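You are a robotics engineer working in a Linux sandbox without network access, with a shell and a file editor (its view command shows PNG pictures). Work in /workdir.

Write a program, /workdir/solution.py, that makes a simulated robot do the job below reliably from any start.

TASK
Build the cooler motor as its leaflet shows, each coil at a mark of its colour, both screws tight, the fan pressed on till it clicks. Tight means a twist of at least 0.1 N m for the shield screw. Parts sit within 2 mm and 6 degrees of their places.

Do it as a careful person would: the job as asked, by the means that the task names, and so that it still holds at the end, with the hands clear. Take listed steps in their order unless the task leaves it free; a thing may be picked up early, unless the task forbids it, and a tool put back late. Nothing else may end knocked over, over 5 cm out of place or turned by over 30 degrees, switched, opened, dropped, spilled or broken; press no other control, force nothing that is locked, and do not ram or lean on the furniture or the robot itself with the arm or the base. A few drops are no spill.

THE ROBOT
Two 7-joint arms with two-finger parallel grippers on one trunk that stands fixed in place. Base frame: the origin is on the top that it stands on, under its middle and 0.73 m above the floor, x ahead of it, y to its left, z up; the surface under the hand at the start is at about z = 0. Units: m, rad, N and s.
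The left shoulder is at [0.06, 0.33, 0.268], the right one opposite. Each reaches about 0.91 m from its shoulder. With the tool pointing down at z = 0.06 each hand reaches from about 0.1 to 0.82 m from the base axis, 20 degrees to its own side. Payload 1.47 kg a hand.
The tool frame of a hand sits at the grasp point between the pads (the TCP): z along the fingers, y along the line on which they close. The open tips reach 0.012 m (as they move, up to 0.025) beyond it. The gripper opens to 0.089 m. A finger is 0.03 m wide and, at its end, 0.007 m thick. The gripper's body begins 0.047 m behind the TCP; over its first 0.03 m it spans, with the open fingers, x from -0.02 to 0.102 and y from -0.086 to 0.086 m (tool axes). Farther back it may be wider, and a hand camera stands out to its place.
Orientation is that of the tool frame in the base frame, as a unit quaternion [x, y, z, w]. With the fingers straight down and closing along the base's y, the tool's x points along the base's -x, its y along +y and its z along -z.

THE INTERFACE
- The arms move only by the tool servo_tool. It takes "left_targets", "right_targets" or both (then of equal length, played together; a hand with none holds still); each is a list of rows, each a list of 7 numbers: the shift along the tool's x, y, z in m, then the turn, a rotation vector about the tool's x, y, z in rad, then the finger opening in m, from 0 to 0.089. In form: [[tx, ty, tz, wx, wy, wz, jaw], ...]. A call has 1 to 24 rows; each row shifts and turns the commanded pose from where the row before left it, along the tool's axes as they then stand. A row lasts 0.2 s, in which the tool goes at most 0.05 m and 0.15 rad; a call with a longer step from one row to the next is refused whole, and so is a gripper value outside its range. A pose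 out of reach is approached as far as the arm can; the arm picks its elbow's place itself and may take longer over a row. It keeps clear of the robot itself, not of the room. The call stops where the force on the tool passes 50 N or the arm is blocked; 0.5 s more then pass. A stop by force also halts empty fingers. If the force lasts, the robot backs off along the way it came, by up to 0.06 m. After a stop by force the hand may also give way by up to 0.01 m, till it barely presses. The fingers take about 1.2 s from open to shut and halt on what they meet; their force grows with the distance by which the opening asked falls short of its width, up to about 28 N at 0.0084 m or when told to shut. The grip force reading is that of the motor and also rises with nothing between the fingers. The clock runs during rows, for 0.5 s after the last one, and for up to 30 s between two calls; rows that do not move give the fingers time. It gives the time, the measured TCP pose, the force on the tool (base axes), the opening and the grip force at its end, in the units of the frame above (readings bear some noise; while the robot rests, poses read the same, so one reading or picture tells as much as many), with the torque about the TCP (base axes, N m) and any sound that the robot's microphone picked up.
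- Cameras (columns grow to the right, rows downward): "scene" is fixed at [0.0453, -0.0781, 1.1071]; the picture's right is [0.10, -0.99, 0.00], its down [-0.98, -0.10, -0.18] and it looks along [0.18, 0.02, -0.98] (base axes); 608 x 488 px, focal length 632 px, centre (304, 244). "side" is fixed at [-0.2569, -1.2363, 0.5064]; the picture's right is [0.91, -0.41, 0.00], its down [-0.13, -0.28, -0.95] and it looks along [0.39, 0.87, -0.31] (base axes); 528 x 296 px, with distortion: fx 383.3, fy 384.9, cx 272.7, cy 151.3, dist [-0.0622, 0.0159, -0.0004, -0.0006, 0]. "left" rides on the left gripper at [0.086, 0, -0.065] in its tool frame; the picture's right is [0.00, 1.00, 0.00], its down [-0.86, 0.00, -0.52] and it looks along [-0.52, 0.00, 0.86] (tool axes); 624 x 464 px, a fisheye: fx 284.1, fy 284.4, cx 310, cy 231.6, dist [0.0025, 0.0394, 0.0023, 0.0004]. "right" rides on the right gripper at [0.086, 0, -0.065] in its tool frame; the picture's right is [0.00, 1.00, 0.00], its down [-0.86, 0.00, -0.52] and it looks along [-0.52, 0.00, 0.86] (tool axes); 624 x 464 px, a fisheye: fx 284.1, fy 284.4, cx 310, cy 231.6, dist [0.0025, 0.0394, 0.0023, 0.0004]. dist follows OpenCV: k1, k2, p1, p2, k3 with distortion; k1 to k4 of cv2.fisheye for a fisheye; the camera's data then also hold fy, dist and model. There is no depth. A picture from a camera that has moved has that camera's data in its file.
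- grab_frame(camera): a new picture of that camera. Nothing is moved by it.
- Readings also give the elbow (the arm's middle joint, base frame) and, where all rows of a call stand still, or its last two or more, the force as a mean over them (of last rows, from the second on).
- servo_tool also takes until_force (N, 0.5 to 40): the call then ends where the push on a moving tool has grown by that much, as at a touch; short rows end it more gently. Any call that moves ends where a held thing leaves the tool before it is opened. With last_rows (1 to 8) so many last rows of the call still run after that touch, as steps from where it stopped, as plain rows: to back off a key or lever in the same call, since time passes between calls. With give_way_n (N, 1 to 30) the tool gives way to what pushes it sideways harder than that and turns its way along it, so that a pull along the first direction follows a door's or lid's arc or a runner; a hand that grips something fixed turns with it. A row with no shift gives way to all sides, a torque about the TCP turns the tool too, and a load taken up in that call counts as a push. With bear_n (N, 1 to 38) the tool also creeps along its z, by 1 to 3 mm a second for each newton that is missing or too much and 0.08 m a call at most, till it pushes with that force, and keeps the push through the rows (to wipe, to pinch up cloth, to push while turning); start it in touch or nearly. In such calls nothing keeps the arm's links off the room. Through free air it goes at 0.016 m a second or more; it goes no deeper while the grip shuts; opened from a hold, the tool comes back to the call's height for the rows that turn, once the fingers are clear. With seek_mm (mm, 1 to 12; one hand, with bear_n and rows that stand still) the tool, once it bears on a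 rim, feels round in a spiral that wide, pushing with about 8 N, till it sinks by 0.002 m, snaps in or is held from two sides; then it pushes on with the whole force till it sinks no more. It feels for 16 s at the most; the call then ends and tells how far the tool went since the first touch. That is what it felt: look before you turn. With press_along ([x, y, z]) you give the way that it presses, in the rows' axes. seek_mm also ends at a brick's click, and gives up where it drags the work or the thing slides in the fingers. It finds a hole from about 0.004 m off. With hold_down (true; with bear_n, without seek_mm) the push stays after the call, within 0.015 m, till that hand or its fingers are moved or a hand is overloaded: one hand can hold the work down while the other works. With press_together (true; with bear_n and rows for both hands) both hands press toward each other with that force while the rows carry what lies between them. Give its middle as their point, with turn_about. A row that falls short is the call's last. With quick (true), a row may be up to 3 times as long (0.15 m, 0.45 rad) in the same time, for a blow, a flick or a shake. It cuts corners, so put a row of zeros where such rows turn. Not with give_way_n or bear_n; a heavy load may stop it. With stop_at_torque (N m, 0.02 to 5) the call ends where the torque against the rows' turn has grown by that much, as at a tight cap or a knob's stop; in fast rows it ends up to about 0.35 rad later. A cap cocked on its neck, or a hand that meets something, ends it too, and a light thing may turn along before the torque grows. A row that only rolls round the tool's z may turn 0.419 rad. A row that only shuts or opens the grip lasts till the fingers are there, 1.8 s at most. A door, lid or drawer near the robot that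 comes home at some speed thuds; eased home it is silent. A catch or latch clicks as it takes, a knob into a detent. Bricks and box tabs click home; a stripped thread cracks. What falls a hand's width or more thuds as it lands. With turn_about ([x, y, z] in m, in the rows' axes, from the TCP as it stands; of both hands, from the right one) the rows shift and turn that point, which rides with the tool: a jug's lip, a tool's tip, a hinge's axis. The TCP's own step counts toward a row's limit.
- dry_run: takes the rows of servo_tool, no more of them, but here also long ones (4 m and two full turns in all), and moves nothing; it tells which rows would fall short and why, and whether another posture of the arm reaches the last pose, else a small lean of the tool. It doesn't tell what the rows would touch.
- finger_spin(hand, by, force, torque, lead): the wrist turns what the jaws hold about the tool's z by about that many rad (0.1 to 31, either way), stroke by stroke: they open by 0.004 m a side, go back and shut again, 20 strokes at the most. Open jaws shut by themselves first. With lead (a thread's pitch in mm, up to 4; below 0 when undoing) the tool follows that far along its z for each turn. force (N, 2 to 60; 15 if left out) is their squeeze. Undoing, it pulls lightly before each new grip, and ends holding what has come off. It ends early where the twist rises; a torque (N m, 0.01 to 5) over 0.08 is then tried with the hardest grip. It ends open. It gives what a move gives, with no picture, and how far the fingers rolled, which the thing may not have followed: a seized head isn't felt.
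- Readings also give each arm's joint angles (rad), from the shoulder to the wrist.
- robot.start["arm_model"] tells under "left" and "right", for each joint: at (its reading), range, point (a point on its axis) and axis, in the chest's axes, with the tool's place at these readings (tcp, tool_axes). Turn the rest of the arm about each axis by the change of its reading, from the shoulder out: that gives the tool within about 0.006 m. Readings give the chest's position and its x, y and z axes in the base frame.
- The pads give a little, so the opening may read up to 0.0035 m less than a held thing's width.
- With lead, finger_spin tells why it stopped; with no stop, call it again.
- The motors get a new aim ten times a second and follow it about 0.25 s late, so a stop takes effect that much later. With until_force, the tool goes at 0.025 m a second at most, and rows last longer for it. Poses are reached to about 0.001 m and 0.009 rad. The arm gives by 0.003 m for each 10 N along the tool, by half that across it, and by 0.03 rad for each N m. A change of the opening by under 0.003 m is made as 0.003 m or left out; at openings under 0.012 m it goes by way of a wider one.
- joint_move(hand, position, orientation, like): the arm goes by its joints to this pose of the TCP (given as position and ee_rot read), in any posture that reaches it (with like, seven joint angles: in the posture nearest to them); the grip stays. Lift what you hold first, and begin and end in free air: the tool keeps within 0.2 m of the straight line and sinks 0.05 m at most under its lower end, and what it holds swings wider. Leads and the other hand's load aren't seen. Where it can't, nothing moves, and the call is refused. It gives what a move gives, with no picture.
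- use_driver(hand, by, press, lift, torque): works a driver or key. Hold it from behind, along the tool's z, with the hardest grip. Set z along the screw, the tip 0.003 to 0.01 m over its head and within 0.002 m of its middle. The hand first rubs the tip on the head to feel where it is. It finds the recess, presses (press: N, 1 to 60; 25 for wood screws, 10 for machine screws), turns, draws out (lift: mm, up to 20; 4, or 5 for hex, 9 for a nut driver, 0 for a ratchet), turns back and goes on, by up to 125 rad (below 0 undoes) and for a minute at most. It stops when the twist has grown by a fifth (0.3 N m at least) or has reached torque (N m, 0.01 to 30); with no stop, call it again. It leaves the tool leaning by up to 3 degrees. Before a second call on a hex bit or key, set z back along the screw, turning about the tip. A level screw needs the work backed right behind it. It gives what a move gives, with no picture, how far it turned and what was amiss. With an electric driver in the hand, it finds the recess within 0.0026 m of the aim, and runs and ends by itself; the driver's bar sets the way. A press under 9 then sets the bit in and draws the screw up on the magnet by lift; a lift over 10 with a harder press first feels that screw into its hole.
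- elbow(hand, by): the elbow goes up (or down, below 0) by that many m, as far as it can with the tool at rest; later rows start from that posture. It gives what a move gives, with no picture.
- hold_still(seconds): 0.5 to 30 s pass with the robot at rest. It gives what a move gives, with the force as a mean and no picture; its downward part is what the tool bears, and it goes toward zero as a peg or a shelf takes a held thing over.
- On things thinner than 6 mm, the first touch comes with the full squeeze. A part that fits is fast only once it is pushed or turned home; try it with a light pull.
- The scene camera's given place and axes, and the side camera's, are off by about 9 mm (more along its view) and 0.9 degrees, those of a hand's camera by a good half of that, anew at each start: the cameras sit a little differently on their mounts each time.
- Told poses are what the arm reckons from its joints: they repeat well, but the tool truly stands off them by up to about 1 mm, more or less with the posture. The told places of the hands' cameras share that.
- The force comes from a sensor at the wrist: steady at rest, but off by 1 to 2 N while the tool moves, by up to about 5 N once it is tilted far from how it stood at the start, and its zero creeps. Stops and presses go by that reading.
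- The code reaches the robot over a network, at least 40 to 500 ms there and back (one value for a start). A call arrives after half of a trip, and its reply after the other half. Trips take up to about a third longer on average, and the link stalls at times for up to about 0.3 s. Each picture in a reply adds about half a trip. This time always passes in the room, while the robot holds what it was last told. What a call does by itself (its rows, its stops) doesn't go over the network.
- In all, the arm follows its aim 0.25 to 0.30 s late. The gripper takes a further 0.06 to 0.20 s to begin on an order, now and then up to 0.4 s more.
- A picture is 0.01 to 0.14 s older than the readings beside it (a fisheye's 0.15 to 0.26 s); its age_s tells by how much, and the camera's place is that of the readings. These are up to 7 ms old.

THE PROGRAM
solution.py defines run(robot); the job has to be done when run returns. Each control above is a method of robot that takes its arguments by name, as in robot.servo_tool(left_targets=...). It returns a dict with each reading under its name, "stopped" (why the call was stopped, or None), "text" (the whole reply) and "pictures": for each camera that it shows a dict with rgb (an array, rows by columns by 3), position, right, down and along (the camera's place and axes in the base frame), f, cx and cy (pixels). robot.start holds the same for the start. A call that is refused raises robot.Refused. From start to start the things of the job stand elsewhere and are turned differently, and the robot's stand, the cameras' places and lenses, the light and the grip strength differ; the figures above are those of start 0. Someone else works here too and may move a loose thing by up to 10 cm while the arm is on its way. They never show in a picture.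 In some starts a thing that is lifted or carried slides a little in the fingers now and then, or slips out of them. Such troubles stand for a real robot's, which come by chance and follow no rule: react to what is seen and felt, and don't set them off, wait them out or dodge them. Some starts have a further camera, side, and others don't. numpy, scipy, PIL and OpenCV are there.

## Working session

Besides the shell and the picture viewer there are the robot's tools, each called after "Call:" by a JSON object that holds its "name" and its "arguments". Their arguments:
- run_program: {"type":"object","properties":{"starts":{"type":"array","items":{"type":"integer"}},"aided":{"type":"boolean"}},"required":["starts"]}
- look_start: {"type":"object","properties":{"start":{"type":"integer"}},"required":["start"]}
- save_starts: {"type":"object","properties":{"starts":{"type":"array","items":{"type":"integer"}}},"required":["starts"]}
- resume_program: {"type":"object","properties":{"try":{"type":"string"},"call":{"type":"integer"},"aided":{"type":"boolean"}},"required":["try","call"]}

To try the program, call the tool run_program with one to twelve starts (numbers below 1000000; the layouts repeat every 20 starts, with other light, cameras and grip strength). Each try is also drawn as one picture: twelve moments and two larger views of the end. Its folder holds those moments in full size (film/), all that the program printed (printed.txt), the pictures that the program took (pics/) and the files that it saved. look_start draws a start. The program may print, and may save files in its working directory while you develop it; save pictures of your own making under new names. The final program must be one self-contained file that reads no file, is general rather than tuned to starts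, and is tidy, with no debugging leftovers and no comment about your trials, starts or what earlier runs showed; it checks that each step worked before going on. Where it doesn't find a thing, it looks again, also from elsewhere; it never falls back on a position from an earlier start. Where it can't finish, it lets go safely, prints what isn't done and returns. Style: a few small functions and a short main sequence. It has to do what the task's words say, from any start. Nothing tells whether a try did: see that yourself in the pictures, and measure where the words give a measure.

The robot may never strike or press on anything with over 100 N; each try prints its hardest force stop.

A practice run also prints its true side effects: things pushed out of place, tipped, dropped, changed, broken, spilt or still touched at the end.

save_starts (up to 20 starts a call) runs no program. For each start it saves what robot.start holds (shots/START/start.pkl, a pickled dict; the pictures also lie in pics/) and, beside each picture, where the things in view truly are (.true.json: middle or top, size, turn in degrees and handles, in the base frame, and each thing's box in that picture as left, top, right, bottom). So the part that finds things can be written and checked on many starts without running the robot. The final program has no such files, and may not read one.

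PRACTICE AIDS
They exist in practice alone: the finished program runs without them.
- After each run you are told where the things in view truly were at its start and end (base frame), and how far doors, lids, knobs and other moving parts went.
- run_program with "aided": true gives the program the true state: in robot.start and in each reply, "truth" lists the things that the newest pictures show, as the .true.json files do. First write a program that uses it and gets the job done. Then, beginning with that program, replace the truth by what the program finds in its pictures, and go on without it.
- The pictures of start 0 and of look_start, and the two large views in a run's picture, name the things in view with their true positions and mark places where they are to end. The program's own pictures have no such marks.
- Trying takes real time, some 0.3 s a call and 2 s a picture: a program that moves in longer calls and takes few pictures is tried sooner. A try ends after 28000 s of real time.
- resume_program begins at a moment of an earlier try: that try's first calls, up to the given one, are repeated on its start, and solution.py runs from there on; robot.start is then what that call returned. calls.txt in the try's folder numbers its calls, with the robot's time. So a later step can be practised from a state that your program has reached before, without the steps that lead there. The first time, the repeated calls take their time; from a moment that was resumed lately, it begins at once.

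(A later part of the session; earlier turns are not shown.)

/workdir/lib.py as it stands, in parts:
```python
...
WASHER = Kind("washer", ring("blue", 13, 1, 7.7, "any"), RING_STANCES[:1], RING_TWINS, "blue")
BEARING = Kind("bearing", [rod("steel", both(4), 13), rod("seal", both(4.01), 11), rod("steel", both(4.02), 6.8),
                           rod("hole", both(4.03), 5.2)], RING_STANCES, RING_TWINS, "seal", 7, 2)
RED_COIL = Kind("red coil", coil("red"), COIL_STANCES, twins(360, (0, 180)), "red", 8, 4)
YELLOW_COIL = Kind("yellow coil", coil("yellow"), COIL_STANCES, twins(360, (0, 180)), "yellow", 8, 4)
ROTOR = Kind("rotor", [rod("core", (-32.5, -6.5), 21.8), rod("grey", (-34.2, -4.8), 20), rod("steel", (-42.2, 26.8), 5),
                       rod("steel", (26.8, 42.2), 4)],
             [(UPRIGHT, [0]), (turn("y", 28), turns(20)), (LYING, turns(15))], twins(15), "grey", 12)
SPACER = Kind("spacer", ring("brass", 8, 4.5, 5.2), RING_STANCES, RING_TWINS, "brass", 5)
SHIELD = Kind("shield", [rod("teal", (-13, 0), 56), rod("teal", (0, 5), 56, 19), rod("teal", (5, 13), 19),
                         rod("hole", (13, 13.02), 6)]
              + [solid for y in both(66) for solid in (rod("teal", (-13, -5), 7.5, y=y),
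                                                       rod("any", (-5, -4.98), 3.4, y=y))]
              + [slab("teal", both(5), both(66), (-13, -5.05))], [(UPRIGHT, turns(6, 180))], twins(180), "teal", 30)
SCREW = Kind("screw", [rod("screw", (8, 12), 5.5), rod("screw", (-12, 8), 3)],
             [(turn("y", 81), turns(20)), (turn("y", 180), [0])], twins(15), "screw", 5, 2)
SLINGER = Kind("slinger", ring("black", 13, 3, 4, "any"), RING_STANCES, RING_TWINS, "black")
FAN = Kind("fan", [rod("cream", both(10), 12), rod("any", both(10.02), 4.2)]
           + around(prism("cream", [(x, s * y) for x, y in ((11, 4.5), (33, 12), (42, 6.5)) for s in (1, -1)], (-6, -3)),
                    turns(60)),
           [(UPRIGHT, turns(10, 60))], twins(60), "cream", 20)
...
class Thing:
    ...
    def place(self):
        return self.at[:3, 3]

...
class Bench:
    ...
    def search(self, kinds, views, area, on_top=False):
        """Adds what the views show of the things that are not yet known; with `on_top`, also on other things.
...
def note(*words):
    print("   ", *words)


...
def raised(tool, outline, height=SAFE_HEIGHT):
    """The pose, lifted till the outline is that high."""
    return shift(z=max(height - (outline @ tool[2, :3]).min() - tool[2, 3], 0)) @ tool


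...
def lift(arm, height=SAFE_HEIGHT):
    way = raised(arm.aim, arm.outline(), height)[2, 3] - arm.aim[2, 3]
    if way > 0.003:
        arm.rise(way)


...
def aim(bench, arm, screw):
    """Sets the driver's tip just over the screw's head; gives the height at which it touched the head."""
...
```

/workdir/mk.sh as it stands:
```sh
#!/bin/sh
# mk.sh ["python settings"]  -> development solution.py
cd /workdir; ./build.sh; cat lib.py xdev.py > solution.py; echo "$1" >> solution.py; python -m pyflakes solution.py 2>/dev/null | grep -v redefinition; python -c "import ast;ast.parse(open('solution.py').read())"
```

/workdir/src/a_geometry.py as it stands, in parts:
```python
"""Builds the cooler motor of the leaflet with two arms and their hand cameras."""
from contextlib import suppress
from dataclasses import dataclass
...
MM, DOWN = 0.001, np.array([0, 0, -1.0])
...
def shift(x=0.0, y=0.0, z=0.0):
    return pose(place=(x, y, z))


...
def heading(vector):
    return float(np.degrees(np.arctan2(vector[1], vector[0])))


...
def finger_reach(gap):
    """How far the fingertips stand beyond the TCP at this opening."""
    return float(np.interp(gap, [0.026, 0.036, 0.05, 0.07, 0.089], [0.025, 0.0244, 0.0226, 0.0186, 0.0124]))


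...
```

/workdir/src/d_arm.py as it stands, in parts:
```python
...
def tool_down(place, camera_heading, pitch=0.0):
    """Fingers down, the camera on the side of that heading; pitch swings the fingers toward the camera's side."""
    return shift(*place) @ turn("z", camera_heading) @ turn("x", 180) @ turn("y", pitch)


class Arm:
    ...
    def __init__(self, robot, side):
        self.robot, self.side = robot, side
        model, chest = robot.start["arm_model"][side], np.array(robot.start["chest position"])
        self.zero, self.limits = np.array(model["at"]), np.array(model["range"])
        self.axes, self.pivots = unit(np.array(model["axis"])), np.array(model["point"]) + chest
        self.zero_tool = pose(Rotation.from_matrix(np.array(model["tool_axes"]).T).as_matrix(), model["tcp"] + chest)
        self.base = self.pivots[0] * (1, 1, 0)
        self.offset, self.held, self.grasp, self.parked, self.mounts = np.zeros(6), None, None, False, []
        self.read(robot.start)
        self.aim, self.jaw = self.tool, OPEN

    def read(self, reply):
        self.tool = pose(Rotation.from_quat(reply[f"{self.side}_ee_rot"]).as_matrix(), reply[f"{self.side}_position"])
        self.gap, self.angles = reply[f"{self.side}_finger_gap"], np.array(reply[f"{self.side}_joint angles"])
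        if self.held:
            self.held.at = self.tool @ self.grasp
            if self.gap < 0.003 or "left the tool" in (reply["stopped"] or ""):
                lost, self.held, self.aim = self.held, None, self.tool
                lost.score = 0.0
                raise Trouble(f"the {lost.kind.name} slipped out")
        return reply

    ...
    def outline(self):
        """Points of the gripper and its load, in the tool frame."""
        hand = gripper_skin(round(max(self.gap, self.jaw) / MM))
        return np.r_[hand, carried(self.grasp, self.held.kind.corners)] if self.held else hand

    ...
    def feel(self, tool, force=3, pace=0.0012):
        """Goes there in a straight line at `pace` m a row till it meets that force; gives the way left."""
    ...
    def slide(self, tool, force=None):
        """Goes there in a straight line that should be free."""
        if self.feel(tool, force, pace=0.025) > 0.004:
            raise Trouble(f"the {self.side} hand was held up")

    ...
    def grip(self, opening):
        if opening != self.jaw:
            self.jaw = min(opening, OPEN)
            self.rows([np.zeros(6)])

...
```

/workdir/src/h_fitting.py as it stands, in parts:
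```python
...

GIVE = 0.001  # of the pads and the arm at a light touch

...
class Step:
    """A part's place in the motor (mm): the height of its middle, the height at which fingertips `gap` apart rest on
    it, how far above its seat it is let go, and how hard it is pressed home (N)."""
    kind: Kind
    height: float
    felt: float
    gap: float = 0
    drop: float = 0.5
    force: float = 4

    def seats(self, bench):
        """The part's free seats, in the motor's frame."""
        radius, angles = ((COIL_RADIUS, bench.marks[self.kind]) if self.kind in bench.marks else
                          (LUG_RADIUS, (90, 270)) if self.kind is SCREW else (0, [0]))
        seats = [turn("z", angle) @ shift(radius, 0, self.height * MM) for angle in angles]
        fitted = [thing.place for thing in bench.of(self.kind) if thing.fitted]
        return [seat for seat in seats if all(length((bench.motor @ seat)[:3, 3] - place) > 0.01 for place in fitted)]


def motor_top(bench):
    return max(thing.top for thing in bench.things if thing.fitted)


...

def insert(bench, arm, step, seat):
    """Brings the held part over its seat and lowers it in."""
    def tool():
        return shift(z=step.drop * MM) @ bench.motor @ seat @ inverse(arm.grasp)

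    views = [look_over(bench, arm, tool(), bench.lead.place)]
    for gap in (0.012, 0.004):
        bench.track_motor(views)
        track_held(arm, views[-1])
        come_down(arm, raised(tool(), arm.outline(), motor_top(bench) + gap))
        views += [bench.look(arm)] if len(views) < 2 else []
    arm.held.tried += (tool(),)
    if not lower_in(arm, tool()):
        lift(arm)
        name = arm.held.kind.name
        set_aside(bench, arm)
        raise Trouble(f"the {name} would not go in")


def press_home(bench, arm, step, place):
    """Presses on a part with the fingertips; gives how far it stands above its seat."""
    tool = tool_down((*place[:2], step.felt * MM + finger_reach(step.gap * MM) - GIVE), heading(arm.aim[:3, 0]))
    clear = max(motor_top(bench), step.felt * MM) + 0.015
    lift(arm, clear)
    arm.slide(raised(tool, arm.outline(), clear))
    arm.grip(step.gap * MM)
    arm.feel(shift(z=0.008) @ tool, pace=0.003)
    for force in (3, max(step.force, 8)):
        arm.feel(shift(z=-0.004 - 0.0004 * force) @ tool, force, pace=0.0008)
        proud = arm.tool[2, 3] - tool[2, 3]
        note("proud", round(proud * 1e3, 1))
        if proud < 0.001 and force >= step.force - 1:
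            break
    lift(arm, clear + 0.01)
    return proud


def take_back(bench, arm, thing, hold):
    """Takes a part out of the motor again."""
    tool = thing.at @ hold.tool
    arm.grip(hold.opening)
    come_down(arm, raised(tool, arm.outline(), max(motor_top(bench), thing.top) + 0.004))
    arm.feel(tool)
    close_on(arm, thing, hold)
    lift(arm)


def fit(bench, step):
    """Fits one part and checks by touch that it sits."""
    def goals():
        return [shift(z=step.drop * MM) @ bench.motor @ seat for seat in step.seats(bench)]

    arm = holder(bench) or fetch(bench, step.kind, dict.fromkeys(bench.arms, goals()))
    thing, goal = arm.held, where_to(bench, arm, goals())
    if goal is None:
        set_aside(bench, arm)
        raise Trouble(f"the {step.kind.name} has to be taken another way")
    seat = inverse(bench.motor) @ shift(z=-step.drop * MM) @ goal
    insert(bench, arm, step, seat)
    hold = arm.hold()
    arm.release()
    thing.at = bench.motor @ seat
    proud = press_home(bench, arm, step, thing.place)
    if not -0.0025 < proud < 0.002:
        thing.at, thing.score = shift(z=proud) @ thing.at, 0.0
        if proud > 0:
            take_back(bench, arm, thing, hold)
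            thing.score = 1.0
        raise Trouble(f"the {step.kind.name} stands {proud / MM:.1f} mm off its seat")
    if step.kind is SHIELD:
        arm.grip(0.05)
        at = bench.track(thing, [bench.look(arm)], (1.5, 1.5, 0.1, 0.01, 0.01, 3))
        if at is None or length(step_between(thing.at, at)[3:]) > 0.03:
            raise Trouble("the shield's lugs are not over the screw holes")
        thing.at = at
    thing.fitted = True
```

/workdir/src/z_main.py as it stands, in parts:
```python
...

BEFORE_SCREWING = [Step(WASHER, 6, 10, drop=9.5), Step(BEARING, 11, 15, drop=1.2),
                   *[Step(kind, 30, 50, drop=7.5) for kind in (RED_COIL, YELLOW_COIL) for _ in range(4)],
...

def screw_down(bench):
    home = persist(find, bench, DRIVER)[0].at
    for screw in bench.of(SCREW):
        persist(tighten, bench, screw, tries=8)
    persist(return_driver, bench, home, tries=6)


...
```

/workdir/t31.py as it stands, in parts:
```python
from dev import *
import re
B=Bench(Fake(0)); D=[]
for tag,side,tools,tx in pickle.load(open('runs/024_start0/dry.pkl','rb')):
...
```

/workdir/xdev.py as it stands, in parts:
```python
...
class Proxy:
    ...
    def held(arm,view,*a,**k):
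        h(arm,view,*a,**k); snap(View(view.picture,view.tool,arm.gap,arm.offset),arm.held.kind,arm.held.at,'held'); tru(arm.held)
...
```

```bash
cd /workdir; python - <<'E'
p='src/d_arm.py'; s=open(p).read()
s=s.replace('''        self.offset, self.held, self.grasp, self.parked, self.mounts = np.zeros(6), None, None, False, []
''','''        self.offset, self.mounts, self.held, self.grasp = np.zeros(6), [], None, None
        self.parked = self.clicked = False
''')
s=s.replace('''        if self.held:
            self.held.at = self.tool @ self.grasp
''','''        self.push = reply[f"{self.side}_ft_force"][2]
        self.clicked |= bool(re.search("heard:.*(snap|click)", reply["text"]))
        if self.held:
            self.held.at = self.tool @ self.grasp
''')
open(p,'w').write(s)
p='src/a_geometry.py'; s=open(p).read()
s=s.replace('from contextlib import','import re\nfrom contextlib import')
open(p,'w').write(s)
p='src/h_fitting.py'; s=open(p).read()
s=s.replace('''    it, how far above its seat it is let go, and how hard it is pressed home (N)."""''','''    it, and how far above its seat it is let go."""''').replace('''    drop: float = 0.5
    force: float = 4
''','''    drop: float = 0.5
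''')
old=s[s.index('def press_home('):s.index('def take_back(')]
s=s.replace(old,'''def snap_on(arm):
    """Presses down, harder and harder, till a click is heard."""
    idle = arm.push
    for _ in range(20):
        if arm.clicked or arm.push - idle > HARDEST_PUSH:
            break
        arm.feel(shift(z=-0.002) @ arm.aim, force=None, pace=0.0007)
        note("push", round(arm.push - idle, 1), arm.clicked)


def press_home(bench, arm, step, place):
    """Presses on a part with the fingertips; gives how far it stands above its seat."""
    tool = tool_down((*place[:2], step.felt * MM + finger_reach(step.gap * MM)), heading(arm.aim[:3, 0]))
    clear = max(motor_top(bench), step.felt * MM) + 0.015
    lift(arm, clear)
    arm.slide(raised(tool, arm.outline(), clear))
    arm.grip(step.gap * MM)
    arm.feel(shift(z=0.008) @ tool, pace=0.003)
    for force in (3, 8):
        arm.feel(shift(z=-0.004 - 0.0004 * force) @ tool, force, pace=0.0008)
        note("proud", round((arm.tool[2, 3] - tool[2, 3]) * 1e3, 1))
        if arm.tool[2, 3] < tool[2, 3] + 0.001:
            break
    if step.kind is FAN and abs(arm.tool[2, 3] - tool[2, 3]) < 0.005:
        snap_on(arm)
    proud = arm.tool[2, 3] - tool[2, 3]
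    lift(arm, clear + 0.01)
    return proud


''')
s=s.replace('''GIVE = 0.001  # of the pads and the arm at a light touch''','''HARDEST_PUSH = 44  # N''')
s=s.replace('''    insert(bench, arm, step, seat)
    hold = arm.hold()''','''    arm.clicked = False
    insert(bench, arm, step, seat)
    hold = arm.hold()''')
s=s.replace('''    if not -0.0025 < proud < 0.002:
        thing.at, thing.score = shift(z=proud) @ thing.at, 0.0
        if proud > 0:''','''    if not (arm.clicked if step.kind is FAN else -0.0025 < proud < 0.002):
        thing.at, thing.score = shift(z=proud) @ thing.at, 0.0
        if proud > -0.0025:''')
open(p,'w').write(s)
p='src/z_main.py'; s=open(p).read()
old=s[s.index('BEFORE_SCREWING = '):s.index('def screw_down')]
s=s.replace(old,'''BEFORE_SCREWING = [Step(WASHER, 6, 9.4, drop=9.5), Step(BEARING, 11, 13.8, drop=1.2),
                   *[Step(kind, 30, 49.4, drop=7.5) for kind in (RED_COIL, YELLOW_COIL) for _ in range(4)],
                   Step(ROTOR, 49.2, 90.8), Step(SPACER, 48.5, 53.3, gap=13), Step(BEARING, 57, 61.3, gap=14),
                   Step(SHIELD, 55, 68.2, gap=18), Step(SCREW, 48, 59.3, drop=1.5), Step(SCREW, 48, 59.3, drop=1.5)]
AFTER_SCREWING = [Step(SLINGER, 71, 74.1, gap=14), Step(FAN, 87, 96)]


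''')
open(p,'w').write(s)
E
./mk.sh "STOP=99; MAXT=10"; python t22.py 3 4 | cut -c1-200
```

```text
3 40 red coil [0.14, 0.23] <l c3 tilt33 room30 [0.36, -0.03] z1.0> <r c0 tilt0 room21 | red coil [0.23, 0.25] <l c1 tilt20 room10 [0.36, -0.03] z1.0> <l c0 tilt0 room27 | red coil [0.16, 0.48] <l c1 t
```

Call:
{"name": "run_program", "arguments": {"starts": [1,3,4,6,8,9,11,12,14,15,17,19], "aided": true}}

```text
start 1: the program ran to its end; ended at 1715 s after 705 calls; force stops 1, the hardest at 50 N; side effects: cm driver is still touched; picture: runs/032_start1/film.png
truly, at the start (base frame, m): blued spring washer middle [0.24, -0.372, 0.015], turned -90.0 degrees; sealed motor bearing middle [0.24, -0.427, 0.018], turned -90.0 degrees; red pole coil middle [0.287, 0.068, 0.02], turned 141.0 degrees; yellow pole coil middle [0.201, -0.166, 0.02], turned 45.0 degrees; red pole coil middle [0.137, -0.047, 0.02], turned -172.0 degrees; yellow pole coil middle [0.263, -0.034, 0.02], turned 25.0 degrees; red pole coil middle [0.204, 0.034, 0.02], turned 134.0 degrees; yellow pole coil middle [0.129, 0.027, 0.02], turned -134.0 degrees; red pole coil middle [0.127, 0.098, 0.02], turned 34.0 degrees; yellow pole coil middle [0.282, 0.162, 0.02], turned -99.0 degrees; cage rotor middle [0.454, -0.258, 0.042], turned 4.0 degrees; brass rotor spacer middle [0.4, -0.583, 0.005], turned -162.0 degrees; sealed motor bearing middle [0.24, -0.483, 0.018], turned -90.0 degrees; upper motor shield middle [0.435, -0.025, 0.013], turned -10.0 degrees; black water slinger middle [0.094, -0.418, 0.003], turned 67.0 degrees; shield screw middle [0.506, -0.334, 0.004], turned -55.0 degrees
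truly, at the end (base frame, m): blued spring washer middle [0.352, -0.196, 0.005], turned 1.0 degrees; sealed motor bearing middle [0.352, -0.196, 0.01], turned -26.0 degrees; red pole coil middle [0.317, -0.199, 0.03], turned -178.0 degrees; yellow pole coil middle [0.375, -0.169, 0.03], turned 47.0 degrees; red pole coil middle [0.355, -0.231, 0.03], turned -89.0 degrees; yellow pole coil middle [0.326, -0.173, 0.03], turned 139.0 degrees; red pole coil middle [0.388, -0.193, 0.03], turned 4.0 degrees; yellow pole coil middle [0.329, -0.222, 0.03], turned -129.0 degrees; red pole coil middle [0.35, -0.161, 0.03], turned 95.0 degrees; yellow pole coil middle [0.379, -0.219, 0.03], turned -42.0 degrees; cage rotor middle [0.352, -0.196, 0.049], turned 36.0 degrees; brass rotor spacer middle [0.353, -0.197, 0.049], turned -107.0 degrees; sealed motor bearing middle [0.352, -0.196, 0.057], turned 45.0 degrees; upper motor shield middle [0.352, -0.196, 0.055], turned -86.0 degrees; black water slinger middle [0.094, -0.418, 0.003], turned 67.0 degrees; shield screw middle [0.348, -0.13, 0.048], turned -2.0 degrees
464 the screw lies otherwise than it seemed; trying again
496 the screw lies otherwise than it seemed; trying again
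502 the screw lies otherwise than it seemed; trying again
505 the screw lies otherwise than it seemed; trying again
507 the screw lies otherwise than it seemed; trying again
510 the screw lies otherwise than it seemed; trying again
641 the screw is not tight yet (the bit has left its recess); trying again
661 the screw is not tight yet (the bit has slid off the head); trying again
681 the screw is not tight yet (the bit has slid off the head); trying again
701 the screw is not tight yet (the bit has slid off the head); trying again
calls 701 t 1714.5 real 4496

start 3: the program ran to its end; ended at 2184 s after 846 calls; force stops 2, the hardest at 50 N; side effects: none; picture: runs/032_start3/film.png
truly, at the start (base frame, m): blued spring washer middle [0.19, -0.122, 0.015], turned -90.0 degrees; sealed motor bearing middle [0.19, -0.177, 0.018], turned -90.0 degrees; red pole coil middle [0.088, 0.084, 0.02], turned -121.0 degrees; yellow pole coil middle [0.216, 0.12, 0.02], turned 21.0 degrees; red pole coil middle [0.137, 0.233, 0.02], turned 73.0 degrees; yellow pole coil middle [0.241, 0.186, 0.02], turned 11.0 degrees; red pole coil middle [0.234, 0.249, 0.02], turned 37.0 degrees; yellow pole coil middle [0.337, 0.377, 0.02], turned -42.0 degrees; red pole coil middle [0.159, 0.482, 0.02], turned 109.0 degrees; yellow pole coil middle [0.338, 0.48, 0.02], turned -16.0 degrees; cage rotor middle [0.185, 0.028, 0.042], turned -71.0 degrees; brass rotor spacer middle [0.095, -0.035, 0.005], turned -166.0 degrees; sealed motor bearing middle [0.19, -0.233, 0.018], turned -90.0 degrees; upper motor shield middle [0.356, 0.228, 0.013], turned 93.0 degrees; black water slinger middle [0.093, -0.103, 0.003], turned 15.0 degrees; shield screw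 middle [0.352, -0.121, 0.004], turned -46.0 degrees
truly, at the end (base frame, m): blued spring washer middle [0.304, 0.055, 0.006], turned 150.0 degrees; sealed motor bearing middle [0.304, 0.056, 0.011], turned 62.0 degrees; red pole coil middle [0.302, 0.091, 0.03], turned 95.0 degrees; yellow pole coil middle [0.278, 0.079, 0.03], turned 139.0 degrees; red pole coil middle [0.269, 0.054, 0.03], turned -172.0 degrees; yellow pole coil middle [0.281, 0.029, 0.03], turned -133.0 degrees; red pole coil middle [0.339, 0.058, 0.03], turned 4.0 degrees; yellow pole coil middle [0.36, -0.03, 0.02], turned -120.0 degrees; red pole coil middle [0.307, 0.02, 0.03], turned -87.0 degrees; yellow pole coil middle [0.33, 0.032, 0.03], turned -38.0 degrees; cage rotor middle [0.185, 0.028, 0.042], turned -71.0 degrees; brass rotor spacer middle [0.095, -0.035, 0.005], turned -166.0 degrees; sealed motor bearing middle [0.19, -0.233, 0.018], turned -90.0 degrees; upper motor shield middle [0.356, 0.228, 0.013], turned 93.0 degrees; black water slinger middle [0.093, -0.103, 0.003], turned 15.0 degrees; shield screw middle [0.352, -0.121, 0.004], turned -46.0 degrees
116 the right arm finds no way; trying again
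116 the right arm finds no way; trying again
116 the right arm finds no way; trying again
438 the yellow coil cannot be taken the right way; trying again
506 the yellow coil cannot be taken the right way; trying again
574 the yellow coil cannot be taken the right way; trying again
642 the yellow coil cannot be taken the right way; trying again
710 the yellow coil cannot be taken the right way; trying again
778 the yellow coil cannot be taken the right way; trying again
846 the yellow coil cannot be taken the right way; trying again
calls 846 t 2183.6 real 4304

start 4: the program ran to its end; ended at 1783 s after 575 calls; force stops 0; side effects: none; picture: runs/032_start4/film.png
truly, at the start (base frame, m): blued spring washer middle [0.24, -0.222, 0.015], turned -90.0 degrees; sealed motor bearing middle [0.24, -0.277, 0.018], turned -90.0 degrees; red pole coil middle [0.184, 0.149, 0.02], turned 35.0 degrees; yellow pole coil middle [0.18, -0.007, 0.02], turned 28.0 degrees; red pole coil middle [0.258, 0.142, 0.02], turned 37.0 degrees; yellow pole coil middle [0.313, 0.093, 0.02], turned 9.0 degrees; red pole coil middle [0.112, 0.139, 0.02], turned 4.0 degrees; yellow pole coil middle [0.316, 0.195, 0.02], turned 23.0 degrees; red pole coil middle [0.177, 0.206, 0.02], turned 23.0 degrees; yellow pole coil middle [0.328, 0.267, 0.02], turned 90.0 degrees; cage rotor middle [0.479, -0.094, 0.042], turned 29.0 degrees; brass rotor spacer middle [0.278, -0.465, 0.005], turned 87.0 degrees; sealed motor bearing middle [0.24, -0.333, 0.018], turned -90.0 degrees; upper motor shield middle [0.435, 0.125, 0.013], turned -10.0 degrees; black water slinger middle [0.233, -0.036, 0.003], turned 25.0 degrees; shield screw middle [0.379, -0.253, 0.004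], turned -72.0 degrees
truly, at the end (base frame, m): sealed motor bearing middle [0.24, -0.277, 0.018], turned -90.0 degrees; red pole coil middle [0.387, -0.033, 0.03], turned 4.0 degrees; yellow pole coil middle [0.326, -0.008, 0.03], turned 137.0 degrees; red pole coil middle [0.316, -0.035, 0.03], turned -179.0 degrees; yellow pole coil middle [0.377, -0.058, 0.03], turned -42.0 degrees; red pole coil middle [0.353, -0.069, 0.03], turned -87.0 degrees; yellow pole coil middle [0.3, 0.09, 0.02], turned -179.0 degrees; red pole coil middle [0.352, 0.002, 0.03], turned 98.0 degrees; yellow pole coil middle [0.328, 0.267, 0.02], turned 90.0 degrees; cage rotor middle [0.479, -0.094, 0.042], turned 29.0 degrees; brass rotor spacer middle [0.278, -0.465, 0.005], turned 87.0 degrees; sealed motor bearing middle [0.352, -0.033, 0.011], turned -51.0 degrees; upper motor shield middle [0.435, 0.125, 0.013], turned -10.0 degrees; black water slinger middle [0.233, -0.036, 0.003], turned 25.0 degrees; shield screw middle [0.379, -0.253, 0.004], turned -72.0 degrees; shield screw middle [0.585, -0.304, 0.004], turned -75.0 degrees
321 the left hand was held up; trying again
359 the yellow coil would not go in; trying again
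395 the yellow coil would not go in; trying again
431 the yellow coil would not go in; trying again
467 the yellow coil would not go in; trying again
503 the yellow coil would not go in; trying again
539 the yellow coil would not go in; trying again
575 the yellow coil would not go in
Traceback (most recent call last):
  File "solution.py", line 1159, in persist
    return action(bench, *arguments)
  File "solution.py", line 1550, in fit
    insert(bench, arm, step, seat)
    ~~~~~~^^^^^^^^^^^^^^^^^^^^^^^^
  File "solution.py", line 1495, in insert
    raise Trouble(f"the {name} would not go in")
<run_path>.Trouble: the yellow coil would not go in

During handling of the above exception, another exception occurred:

Traceback (most recent call last):
  File "solution.py", line 1832, in run
    try: real_run(RB)
         ~~~~~~~~^^^^
  File "solution.py", line 1743, in run
    persist(action, bench, *arguments, tries=tries)
    ~~~~~~~^^^^^^^^^^^^^^^^^^^^^^^^^^^^^^^^^^^^^^^^
  File "solution.py", line 1826, in top
    r=p(action,bench,*a,**k)
  File "solution.py", line 1161, in persist
    print(f"{trouble}; trying again" if left else trouble)
    ~~~~~^^^^^^^^^^^^^^^^^^^^^^^^^^^^^^^^^^^^^^^^^^^^^^^^^
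  File "solution.py", line 1759, in print
    if len(TROUBLES)>=MAXT or 'to be seen' in w[0]: raise Stop
                              ^^^^^^^^^^^^^^^^^^^^
TypeError: argument of type 'Trouble' is not iterable

calls 575 t 1783.4 real 4676

start 6: the program ran to its end; ended at 2203 s after 742 calls; force stops 0; side effects: none; picture: runs/032_start6/film.png
truly, at the start (base frame, m): blued spring washer middle [0.24, -0.372, 0.015], turned -90.0 degrees; sealed motor bearing middle [0.24, -0.427, 0.018], turned -90.0 degrees; red pole coil middle [0.132, -0.168, 0.02], turned -70.0 degrees; yellow pole coil middle [0.254, -0.029, 0.02], turned 9.0 degrees; red pole coil middle [0.234, -0.079, 0.02], turned -146.0 degrees; yellow pole coil middle [0.307, 0.001, 0.02], turned -22.0 degrees; red pole coil middle [0.181, 0.035, 0.02], turned 62.0 degrees; yellow pole coil middle [0.266, 0.101, 0.02], turned 11.0 degrees; red pole coil middle [0.099, 0.172, 0.02], turned 137.0 degrees; yellow pole coil middle [0.206, 0.13, 0.02], turned -177.0 degrees; cage rotor middle [0.172, -0.254, 0.042], turned 137.0 degrees; brass rotor spacer middle [0.118, -0.408, 0.005], turned -148.0 degrees; sealed motor bearing middle [0.24, -0.483, 0.018], turned -90.0 degrees; upper motor shield middle [0.434, -0.03, 0.013], turned -11.0 degrees; black water slinger middle [0.096, -0.561, 0.003], turned -145.0 degrees; shield screw middle [0.405, -0.457, 0.004], turned 30.0 degrees
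truly, at the end (base frame, m): sealed motor bearing middle [0.348, -0.184, 0.018], turned 79.0 degrees; red pole coil middle [0.355, -0.226, 0.03], turned -90.0 degrees; yellow pole coil middle [0.38, -0.165, 0.03], turned 45.0 degrees; red pole coil middle [0.319, -0.19, 0.03], turned 180.0 degrees; yellow pole coil middle [0.33, -0.165, 0.03], turned 135.0 degrees; red pole coil middle [0.391, -0.19, 0.03], turned 0.0 degrees; yellow pole coil middle [0.38, -0.216, 0.03], turned -45.0 degrees; red pole coil middle [0.355, -0.154, 0.03], turned 91.0 degrees; yellow pole coil middle [0.329, -0.215, 0.03], turned -135.0 degrees; cage rotor middle [0.299, -0.032, 0.042], turned 178.0 degrees; brass rotor spacer middle [0.118, -0.408, 0.005], turned -148.0 degrees; sealed motor bearing middle [0.355, -0.19, 0.01], turned 10.0 degrees; upper motor shield middle [0.434, -0.03, 0.013], turned -11.0 degrees; black water slinger middle [0.096, -0.561, 0.003], turned -145.0 degrees; shield screw middle [0.405, -0.457, 0.004], turned 30.0 degrees; shield screw middle [0.483, -0.199, 0.004], turned 46.0 degrees
127 the fingers did not close on the bearing as they should; trying again
193 the bearing would not go in; trying again
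236 the fingers did not close on the bearing as they should; trying again
282 the bearing would not go in; trying again
473 the red coil stands 7.9 mm off its seat; trying again
496 the red coil stands 7.6 mm off its seat; trying again
521 the red coil stands 7.6 mm off its seat; trying again
544 the red coil stands 7.3 mm off its seat; trying again
685 the yellow coil stands 7.9 mm off its seat; trying again
742 the rotor would not go in; trying again
calls 742 t 2202.2 real 6177

start 8: the program ran to its end; ended at 576 s after 216 calls; force stops 0; side effects: cm pole is still touched; picture: runs/032_start8/film.png
truly, at the start (base frame, m): blued spring washer middle [0.19, -0.172, 0.015], turned -90.0 degrees; sealed motor bearing middle [0.19, -0.227, 0.018], turned -90.0 degrees; red pole coil middle [0.168, 0.009, 0.02], turned 130.0 degrees; yellow pole coil middle [0.254, 0.125, 0.02], turned -34.0 degrees; red pole coil middle [0.055, 0.155, 0.02], turned -135.0 degrees; yellow pole coil middle [0.154, 0.124, 0.02], turned -12.0 degrees; red pole coil middle [0.112, 0.236, 0.02], turned 30.0 degrees; yellow pole coil middle [0.288, 0.295, 0.02], turned 15.0 degrees; red pole coil middle [0.001, 0.221, 0.02], turned 118.0 degrees; yellow pole coil middle [0.146, 0.291, 0.02], turned 139.0 degrees; cage rotor middle [0.08, 0.062, 0.042], turned 147.0 degrees; brass rotor spacer middle [0.242, -0.37, 0.005], turned -122.0 degrees; sealed motor bearing middle [0.19, -0.283, 0.018], turned -90.0 degrees; upper motor shield middle [0.378, 0.176, 0.013], turned -7.0 degrees; black water slinger middle [0.128, -0.119, 0.003], turned -124.0 degrees; shield screw middle [0.455, -0.256, 0.004], turned -141.0 degrees
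truly, at the end (base frame, m): sealed motor bearing middle [0.19, -0.227, 0.018], turned -90.0 degrees; red pole coil middle [0.269, 0.01, 0.03], turned -179.0 degrees; yellow pole coil middle [0.254, 0.125, 0.02], turned -34.0 degrees; red pole coil middle [0.306, -0.025, 0.03], turned -90.0 degrees; yellow pole coil middle [0.154, 0.124, 0.02], turned -12.0 degrees; red pole coil middle [0.112, 0.236, 0.02], turned 30.0 degrees; yellow pole coil middle [0.288, 0.295, 0.02], turned 15.0 degrees; red pole coil middle [0.001, 0.221, 0.27], turned 117.0 degrees; yellow pole coil middle [0.146, 0.291, 0.02], turned 139.0 degrees; cage rotor middle [0.08, 0.062, 0.042], turned 147.0 degrees; brass rotor spacer middle [0.242, -0.37, 0.005], turned -122.0 degrees; sealed motor bearing middle [0.305, 0.01, 0.011], turned -59.0 degrees; upper motor shield middle [0.378, 0.176, 0.013], turned -7.0 degrees; black water slinger middle [0.128, -0.119, 0.003], turned -124.0 degrees; shield screw middle [0.455, -0.256, 0.004], turned -141.0 degrees; shield screw middle [0.565, -0.267, 0.004], turned 98.0 degrees
194 the left arm finds no way; trying again
200 the left arm finds no way; trying again
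210 the left arm finds no way; trying again
210 the left arm finds no way; trying again
210 the left arm finds no way; trying again
210 the left arm finds no way; trying again
210 the left arm finds no way; trying again
210 the left arm finds no way
Traceback (most recent call last):
  File "solution.py", line 1159, in persist
    return action(bench, *arguments)
  File "solution.py", line 1546, in fit
    set_aside(bench, arm)
    ~~~~~~~~~^^^^^^^^^^^^
  File "solution.py", line 1367, in set_aside
    return lay_down(bench, arm, at)
  File "solution.py", line 1338, in lay_down
    travel(bench, arm, raised(at @ inverse(arm.grasp), arm.outline()))
    ~~~~~~^^^^^^^^^^^^^^^^^^^^^^^^^^^^^^^^^^^^^^^^^^^^^^^^^^^^^^^^^^^^
  File "solution.py", line 1058, in travel
    swing(bench, arm, tool)
    ~~~~~^^^^^^^^^^^^^^^^^^
  File "solution.py", line 1045, in swing
    raise Trouble(f"the {arm.side} arm finds no way")
<run_path>.Trouble: the left arm finds no way

During handling of the above exception, another exception occurred:

Traceback (most recent call last):
  File "solution.py", line 1832, in run
    try: real_run(RB)
         ~~~~~~~~^^^^
  File "solution.py", line 1743, in run
    persist(action, bench, *arguments, tries=tries)
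    ~~~~~~~^^^^^^^^^^^^^^^^^^^^^^^^^^^^^^^^^^^^^^^^
  File "solution.py", line 1826, in top
    r=p(action,bench,*a,**k)
  File "solution.py", line 1161, in persist
    print(f"{trouble}; trying again" if left else trouble)
    ~~~~~^^^^^^^^^^^^^^^^^^^^^^^^^^^^^^^^^^^^^^^^^^^^^^^^^
  File "solution.py", line 1759, in print
    if len(TROUBLES)>=MAXT or 'to be seen' in w[0]: raise Stop
                              ^^^^^^^^^^^^^^^^^^^^
TypeError: argument of type 'Trouble' is not iterable

calls 210 t 575.5 real 1564

start 9: the program ran to its end; ended at 1673 s after 618 calls; force stops 0; side effects: none; picture: runs/032_start9/film.png
truly, at the start (base frame, m): blued spring washer middle [0.19, -0.122, 0.015], turned -90.0 degrees; sealed motor bearing middle [0.19, -0.177, 0.018], turned -90.0 degrees; red pole coil middle [0.168, 0.091, 0.02], turned 9.0 degrees; yellow pole coil middle [0.264, 0.19, 0.02], turned -86.0 degrees; red pole coil middle [0.139, 0.204, 0.02], turned -20.0 degrees; yellow pole coil middle [0.194, 0.219, 0.02], turned 12.0 degrees; red pole coil middle [0.153, 0.361, 0.02], turned 45.0 degrees; yellow pole coil middle [0.256, 0.304, 0.02], turned -24.0 degrees; red pole coil middle [0.271, 0.499, 0.02], turned 38.0 degrees; yellow pole coil middle [0.229, 0.372, 0.02], turned -48.0 degrees; cage rotor middle [0.057, -0.192, 0.042], turned 101.0 degrees; brass rotor spacer middle [0.083, 0.067, 0.005], turned 82.0 degrees; sealed motor bearing middle [0.19, -0.233, 0.018], turned -90.0 degrees; upper motor shield middle [0.385, 0.225, 0.013], turned -10.0 degrees; black water slinger middle [0.243, -0.07, 0.003], turned 142.0 degrees; shield screw middle [0.414, -0.337, 0.004], turned -16.0 degrees
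truly, at the end (base frame, m): sealed motor bearing middle [0.302, 0.068, 0.057], turned -115.0 degrees; red pole coil middle [0.267, 0.064, 0.03], turned -175.0 degrees; yellow pole coil middle [0.329, 0.045, 0.03], turned -40.0 degrees; red pole coil middle [0.337, 0.071, 0.03], turned 5.0 degrees; yellow pole coil middle [0.325, 0.095, 0.03], turned 52.0 degrees; red pole coil middle [0.305, 0.032, 0.03], turned -84.0 degrees; yellow pole coil middle [0.279, 0.04, 0.03], turned -130.0 degrees; red pole coil middle [0.297, 0.103, 0.03], turned 93.0 degrees; yellow pole coil middle [0.274, 0.09, 0.03], turned 141.0 degrees; cage rotor middle [0.302, 0.068, 0.049], turned 93.0 degrees; sealed motor bearing middle [0.302, 0.068, 0.01], turned -100.0 degrees; upper motor shield middle [0.301, 0.068, 0.055], turned -84.0 degrees; black water slinger middle [0.243, -0.07, 0.003], turned 142.0 degrees; shield screw middle [0.414, -0.337, 0.004], turned -16.0 degrees; cream cooling fan middle [0.387, 0.37, 0.01], turned 68.0 degrees; red cross screwdriver middle [0.283, -0.206, 0.015], turned 69.0 degrees
203 the motor is not where it was; trying again
566 neither hand gets at the screw; trying again
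583 the screw lies otherwise than it seemed; trying again
588 the screw lies otherwise than it seemed; trying again
591 the screw lies otherwise than it seemed; trying again
597 there is no room for the fingers at the screw; trying again
607 the fingers did not close on the screw as they should; trying again
613 the screw lies otherwise than it seemed; trying again
618 the screw lies otherwise than it seemed
, goals()))
                           ~~~~~^^^^^^^^^^^^^^^^^^^^^^^^^^^^^^^^^^^^^^^^^^^^^^^^^^^^^^
  File "solution.py", line 1427, in fetch
    shift_over(bench, things[0], goals)
    ~~~~~~~~~~^^^^^^^^^^^^^^^^^^^^^^^^^
  File "solution.py", line 1413, in shift_over
    pick(bench, moved, arm, hold, twin)
    ~~~~^^^^^^^^^^^^^^^^^^^^^^^^^^^^^^^
  File "solution.py", line 1322, in pick
    bench.confirm(thing, views)
    ~~~~~~~~~~~~~^^^^^^^^^^^^^^
  File "solution.py", line 1791, in confirm
    try: c(s,thing,views)
         ~^^^^^^^^^^^^^^^
  File "solution.py", line 922, in confirm
    raise Trouble(f"the {thing.kind.name} lies otherwise than it seemed")
<run_path>.Trouble: the screw lies otherwise than it seemed

During handling of the above exception, another exception occurred:

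Traceback (most recent call last):
  File "solution.py", line 1832, in run
    try: real_run(RB)
         ~~~~~~~~^^^^
  File "solution.py", line 1743, in run
    persist(action, bench, *arguments, tries=tries)
    ~~~~~~~^^^^^^^^^^^^^^^^^^^^^^^^^^^^^^^^^^^^^^^^
  File "solution.py", line 1826, in top
    r=p(action,bench,*a,**k)
  File "solution.py", line 1161, in persist
    print(f"{trouble}; trying again" if left else trouble)
    ~~~~~^^^^^^^^^^^^^^^^^^^^^^^^^^^^^^^^^^^^^^^^^^^^^^^^^
  File "solution.py", line 1759, in print
    if len(TROUBLES)>=MAXT or 'to be seen' in w[0]: raise Stop
                              ^^^^^^^^^^^^^^^^^^^^
TypeError: argument of type 'Trouble' is not iterable

calls 618 t 1671.8 real 3275

start 11: the program ran to its end; ended at 2086 s after 811 calls; force stops 0; side effects: none; picture: runs/032_start11/film.png
truly, at the start (base frame, m): blued spring washer middle [0.24, -0.172, 0.015], turned -90.0 degrees; sealed motor bearing middle [0.24, -0.227, 0.018], turned -90.0 degrees; red pole coil middle [0.168, 0.001, 0.02], turned 102.0 degrees; yellow pole coil middle [0.235, 0.047, 0.02], turned 81.0 degrees; red pole coil middle [0.141, 0.187, 0.02], turned 51.0 degrees; yellow pole coil middle [0.188, 0.101, 0.02], turned 2.0 degrees; red pole coil middle [0.137, 0.251, 0.02], turned 0.0 degrees; yellow pole coil middle [0.259, 0.231, 0.02], turned 46.0 degrees; red pole coil middle [0.249, 0.351, 0.02], turned -139.0 degrees; yellow pole coil middle [0.304, 0.332, 0.02], turned -123.0 degrees; cage rotor middle [0.106, 0.02, 0.042], turned 143.0 degrees; brass rotor spacer middle [0.185, -0.28, 0.005], turned 92.0 degrees; sealed motor bearing middle [0.24, -0.283, 0.018], turned -90.0 degrees; upper motor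 shield middle [0.435, 0.175, 0.013], turned -10.0 degrees; black water slinger middle [0.282, -0.106, 0.003], turned 162.0 degrees; shield screw middle [0.283, -0.289, 0.004], turned 91.0 degrees
truly, at the end (base frame, m): sealed motor bearing middle [0.355, 0.01, 0.01], turned -157.0 degrees; red pole coil middle [0.391, 0.01, 0.03], turned 0.0 degrees; yellow pole coil middle [0.381, 0.035, 0.03], turned 45.0 degrees; red pole coil middle [0.355, 0.046, 0.03], turned 89.0 degrees; yellow pole coil middle [0.38, -0.016, 0.03], turned -45.0 degrees; red pole coil middle [0.354, -0.026, 0.03], turned -90.0 degrees; yellow pole coil middle [0.33, 0.036, 0.03], turned 135.0 degrees; red pole coil middle [0.319, 0.01, 0.03], turned 180.0 degrees; yellow pole coil middle [0.329, -0.015, 0.03], turned -135.0 degrees; cage rotor middle [0.355, 0.01, 0.049], turned -166.0 degrees; sealed motor bearing middle [0.355, 0.01, 0.057], turned -60.0 degrees; upper motor shield middle [0.355, 0.01, 0.055], turned -91.0 degrees; black water slinger middle [0.355, 0.01, 0.071], turned -173.0 degrees; shield screw middle [0.355, 0.076, 0.042], turned 137.0 degrees; shield screw middle [0.355, -0.056, 0.042], turned -139.0 degrees; cream cooling fan middle [0.355, 0.01, 0.087], turned -180.0 degrees
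191 the red coil is not where it was; trying again
543 the screw is not where it was; trying again
624 the screw is not tight yet (the bit has found no recess); trying again
686 the screw is not tight yet (the bit has found no recess); trying again
810 The motor is built.
calls 810 t 2086.4 real 5406

start 12: the program ran to its end; ended at 1442 s after 613 calls; force stops 0; side effects: none; picture: runs/032_start12/film.png
truly, at the start (base frame, m): blued spring washer middle [0.24, -0.272, 0.015], turned -90.0 degrees; sealed motor bearing middle [0.24, -0.327, 0.018], turned -90.0 degrees; red pole coil middle [0.149, 0.048, 0.02], turned 29.0 degrees; yellow pole coil middle [0.223, -0.081, 0.02], turned -26.0 degrees; red pole coil middle [0.256, 0.004, 0.02], turned 137.0 degrees; yellow pole coil middle [0.294, 0.069, 0.02], turned 168.0 degrees; red pole coil middle [0.225, 0.228, 0.02], turned -125.0 degrees; yellow pole coil middle [0.231, 0.066, 0.02], turned 10.0 degrees; red pole coil middle [0.196, 0.292, 0.02], turned -141.0 degrees; yellow pole coil middle [0.291, 0.269, 0.02], turned 125.0 degrees; cage rotor middle [0.408, -0.498, 0.042], turned -171.0 degrees; brass rotor spacer middle [0.381, -0.426, 0.005], turned 144.0 degrees; sealed motor bearing middle [0.239, -0.383, 0.018], turned -84.0 degrees; upper motor shield middle [0.41, 0.083, 0.013], turned 3.0 degrees; black water slinger middle [0.139, -0.377, 0.003], turned -101.0 degrees; shield screw middle [0.385, -0.227, 0.004], turned -108.0 degrees
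truly, at the end (base frame, m): sealed motor bearing middle [0.356, -0.09, 0.01], turned -47.0 degrees; red pole coil middle [0.355, -0.125, 0.03], turned -91.0 degrees; yellow pole coil middle [0.38, -0.064, 0.03], turned 45.0 degrees; red pole coil middle [0.356, -0.054, 0.03], turned 92.0 degrees; yellow pole coil middle [0.33, -0.115, 0.03], turned -135.0 degrees; red pole coil middle [0.32, -0.09, 0.03], turned -180.0 degrees; yellow pole coil middle [0.33, -0.065, 0.03], turned 135.0 degrees; red pole coil middle [0.391, -0.09, 0.03], turned 0.0 degrees; yellow pole coil middle [0.381, -0.114, 0.03], turned -46.0 degrees; cage rotor middle [0.356, -0.09, 0.049], turned -95.0 degrees; sealed motor bearing middle [0.356, -0.09, 0.057], turned -4.0 degrees; upper motor shield middle [0.355, -0.09, 0.055], turned -90.0 degrees; black water slinger middle [0.139, -0.377, 0.003], turned -101.0 degrees; shield screw middle [0.355, -0.024, 0.048], turned 79.0 degrees; shield screw middle [0.395, 0.048, 0.004], turned 60.0 degrees; cream cooling fan middle [0.425, 0.292, 0.01], turned -96.0 degrees
326 the yellow coil slipped out; trying again
556 the screw lies otherwise than it seemed; trying again
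559 the screw lies otherwise than it seemed; trying again
562 the screw lies otherwise than it seemed; trying again
564 the screw lies otherwise than it seemed; trying again
590 the screw slipped out; trying again
603 the screw lies otherwise than it seemed; trying again
606 the screw lies otherwise than it seemed; trying again
612 the screw lies otherwise than it seemed
solution.py", line 1543, in fit
    arm = holder(bench) or fetch(bench, step.kind, dict.fromkeys(bench.arms, goals()))
                           ~~~~~^^^^^^^^^^^^^^^^^^^^^^^^^^^^^^^^^^^^^^^^^^^^^^^^^^^^^^
  File "solution.py", line 1425, in fetch
    pick(bench, thing, *move)
    ~~~~^^^^^^^^^^^^^^^^^^^^^
  File "solution.py", line 1324, in pick
    bench.confirm(thing, views + [bench.look(arm)])
    ~~~~~~~~~~~~~^^^^^^^^^^^^^^^^^^^^^^^^^^^^^^^^^^
  File "solution.py", line 1791, in confirm
    try: c(s,thing,views)
         ~^^^^^^^^^^^^^^^
  File "solution.py", line 922, in confirm
    raise Trouble(f"the {thing.kind.name} lies otherwise than it seemed")
<run_path>.Trouble: the screw lies otherwise than it seemed

During handling of the above exception, another exception occurred:

Traceback (most recent call last):
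  File "solution.py", line 1832, in run
    try: real_run(RB)
         ~~~~~~~~^^^^
  File "solution.py", line 1743, in run
    persist(action, bench, *arguments, tries=tries)
    ~~~~~~~^^^^^^^^^^^^^^^^^^^^^^^^^^^^^^^^^^^^^^^^
  File "solution.py", line 1826, in top
    r=p(action,bench,*a,**k)
  File "solution.py", line 1161, in persist
    print(f"{trouble}; trying again" if left else trouble)
    ~~~~~^^^^^^^^^^^^^^^^^^^^^^^^^^^^^^^^^^^^^^^^^^^^^^^^^
  File "solution.py", line 1759, in print
    if len(TROUBLES)>=MAXT or 'to be seen' in w[0]: raise Stop
                              ^^^^^^^^^^^^^^^^^^^^
TypeError: argument of type 'Trouble' is not iterable

calls 612 t 1441.0 real 3042

start 14: the program ran to its end; ended at 1356 s after 566 calls; force stops 0; side effects: none; picture: runs/032_start14/film.png
truly, at the start (base frame, m): blued spring washer middle [0.19, -0.172, 0.015], turned -90.0 degrees; sealed motor bearing middle [0.19, -0.227, 0.018], turned -90.0 degrees; red pole coil middle [0.168, 0.164, 0.02], turned 103.0 degrees; yellow pole coil middle [0.152, 0.091, 0.02], turned 7.0 degrees; red pole coil middle [0.184, 0.212, 0.02], turned -172.0 degrees; yellow pole coil middle [0.247, 0.131, 0.02], turned -10.0 degrees; red pole coil middle [0.247, 0.177, 0.02], turned -5.0 degrees; yellow pole coil middle [0.202, 0.287, 0.02], turned 10.0 degrees; red pole coil middle [0.245, 0.233, 0.02], turned 79.0 degrees; yellow pole coil middle [0.255, 0.316, 0.02], turned -11.0 degrees; cage rotor middle [0.26, -0.102, 0.042], turned 179.0 degrees; brass rotor spacer middle [0.34, -0.261, 0.005], turned -15.0 degrees; sealed motor bearing middle [0.19, -0.283, 0.018], turned -90.0 degrees; upper motor shield middle [0.385, 0.175, 0.013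], turned -10.0 degrees; black water slinger middle [0.411, -0.02, 0.003], turned -157.0 degrees; shield screw middle [0.336, -0.097, 0.004], turned 96.0 degrees
truly, at the end (base frame, m): sealed motor bearing middle [0.19, -0.227, 0.018], turned -90.0 degrees; red pole coil middle [0.336, 0.008, 0.03], turned -3.0 degrees; yellow pole coil middle [0.328, 0.035, 0.03], turned 40.0 degrees; red pole coil middle [0.297, -0.023, 0.03], turned -95.0 degrees; yellow pole coil middle [0.25, 0.165, 0.012], turned -10.0 degrees; red pole coil middle [0.303, 0.047, 0.03], turned 82.0 degrees; yellow pole coil middle [0.274, -0.01, 0.03], turned -141.0 degrees; red pole coil middle [0.265, 0.016, 0.03], turned 178.0 degrees; yellow pole coil middle [0.277, 0.039, 0.03], turned 126.0 degrees; cage rotor middle [0.26, -0.102, 0.042], turned 179.0 degrees; brass rotor spacer middle [0.34, -0.261, 0.005], turned -15.0 degrees; sealed motor bearing middle [0.3, 0.012, 0.011], turned -63.0 degrees; upper motor shield middle [0.385, 0.175, 0.013], turned -10.0 degrees; black water slinger middle [0.411, -0.02, 0.003], turned -157.0 degrees; shield screw middle [0.336, -0.097, 0.004], turned 96.0 degrees; shield screw middle [0.447, -0.341, 0.004], turned 172.0 degrees
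221 the motor is not where it was; trying again
296 the yellow coil slipped out; trying again
435 the yellow coil is not where it was; trying again
451 the yellow coil is not where it was; trying again
566 no yellow coil is to be seen; trying again
calls 566 t 1355.5 real 2738

start 15: the program ran to its end; ended at 1388 s after 624 calls; force stops 0; side effects: none; picture: runs/032_start15/film.png
truly, at the start (base frame, m): blued spring washer middle [0.24, -0.272, 0.015], turned -90.0 degrees; sealed motor bearing middle [0.24, -0.327, 0.018], turned -90.0 degrees; red pole coil middle [0.256, -0.037, 0.02], turned 100.0 degrees; yellow pole coil middle [0.314, 0.018, 0.02], turned 21.0 degrees; red pole coil middle [0.213, 0.048, 0.02], turned 112.0 degrees; yellow pole coil middle [0.224, 0.116, 0.02], turned -109.0 degrees; red pole coil middle [0.079, 0.071, 0.02], turned -164.0 degrees; yellow pole coil middle [0.228, 0.167, 0.02], turned 120.0 degrees; red pole coil middle [0.138, 0.237, 0.02], turned 170.0 degrees; yellow pole coil middle [0.315, 0.138, 0.02], turned -3.0 degrees; cage rotor middle [0.505, -0.34, 0.042], turned 11.0 degrees; brass rotor spacer middle [0.49, -0.232, 0.005], turned -174.0 degrees; sealed motor bearing middle [0.24, -0.383, 0.018], turned -90.0 degrees; upper motor shield middle [0.435, 0.075, 0.013], turned -10.0 degrees; black water slinger middle [0.575, -0.368, 0.003], turned -88.0 degrees; shield screw middle [0.478, -0.17, 0.004], turned 167.0 degrees
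truly, at the end (base frame, m): blued spring washer middle [0.351, -0.094, 0.005], turned -157.0 degrees; sealed motor bearing middle [0.351, -0.094, 0.01], turned -48.0 degrees; red pole coil middle [0.315, -0.093, 0.03], turned 179.0 degrees; yellow pole coil middle [0.377, -0.069, 0.03], turned 45.0 degrees; red pole coil middle [0.351, -0.058, 0.03], turned 89.0 degrees; yellow pole coil middle [0.326, -0.068, 0.03], turned 137.0 degrees; red pole coil middle [0.35, -0.129, 0.03], turned -89.0 degrees; yellow pole coil middle [0.325, -0.119, 0.03], turned -135.0 degrees; red pole coil middle [0.386, -0.094, 0.03], turned 1.0 degrees; yellow pole coil middle [0.376, -0.119, 0.03], turned -47.0 degrees; cage rotor middle [0.351, -0.094, 0.049], turned 49.0 degrees; brass rotor spacer middle [0.35, -0.094, 0.049], turned 161.0 degrees; sealed motor bearing middle [0.351, -0.094, 0.057], turned -34.0 degrees; upper motor shield middle [0.351, -0.094, 0.055], turned -90.0 degrees; black water slinger middle [0.575, -0.368, 0.003], turned -88.0 degrees; shield screw middle [0.358, 0.03, 0.004], turned -7.0 degrees
249 the red coil is not where it was; trying again
533 the screw lies otherwise than it seemed; trying again
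538 the screw lies otherwise than it seemed; trying again
541 the screw lies otherwise than it seemed; trying again
591 the screw lies otherwise than it seemed; trying again
596 the screw lies otherwise than it seemed; trying again
599 the screw lies otherwise than it seemed; trying again
609 the fingers did not close on the screw as they should; trying again
614 the screw lies otherwise than it seemed; trying again
624 the fingers did not close on the screw as they should; trying again
calls 624 t 1387.7 real 3187

start 17: the program ran to its end; ended at 374 s after 146 calls; force stops 1, the hardest at 50 N; side effects: none; picture: runs/032_start17/film.png
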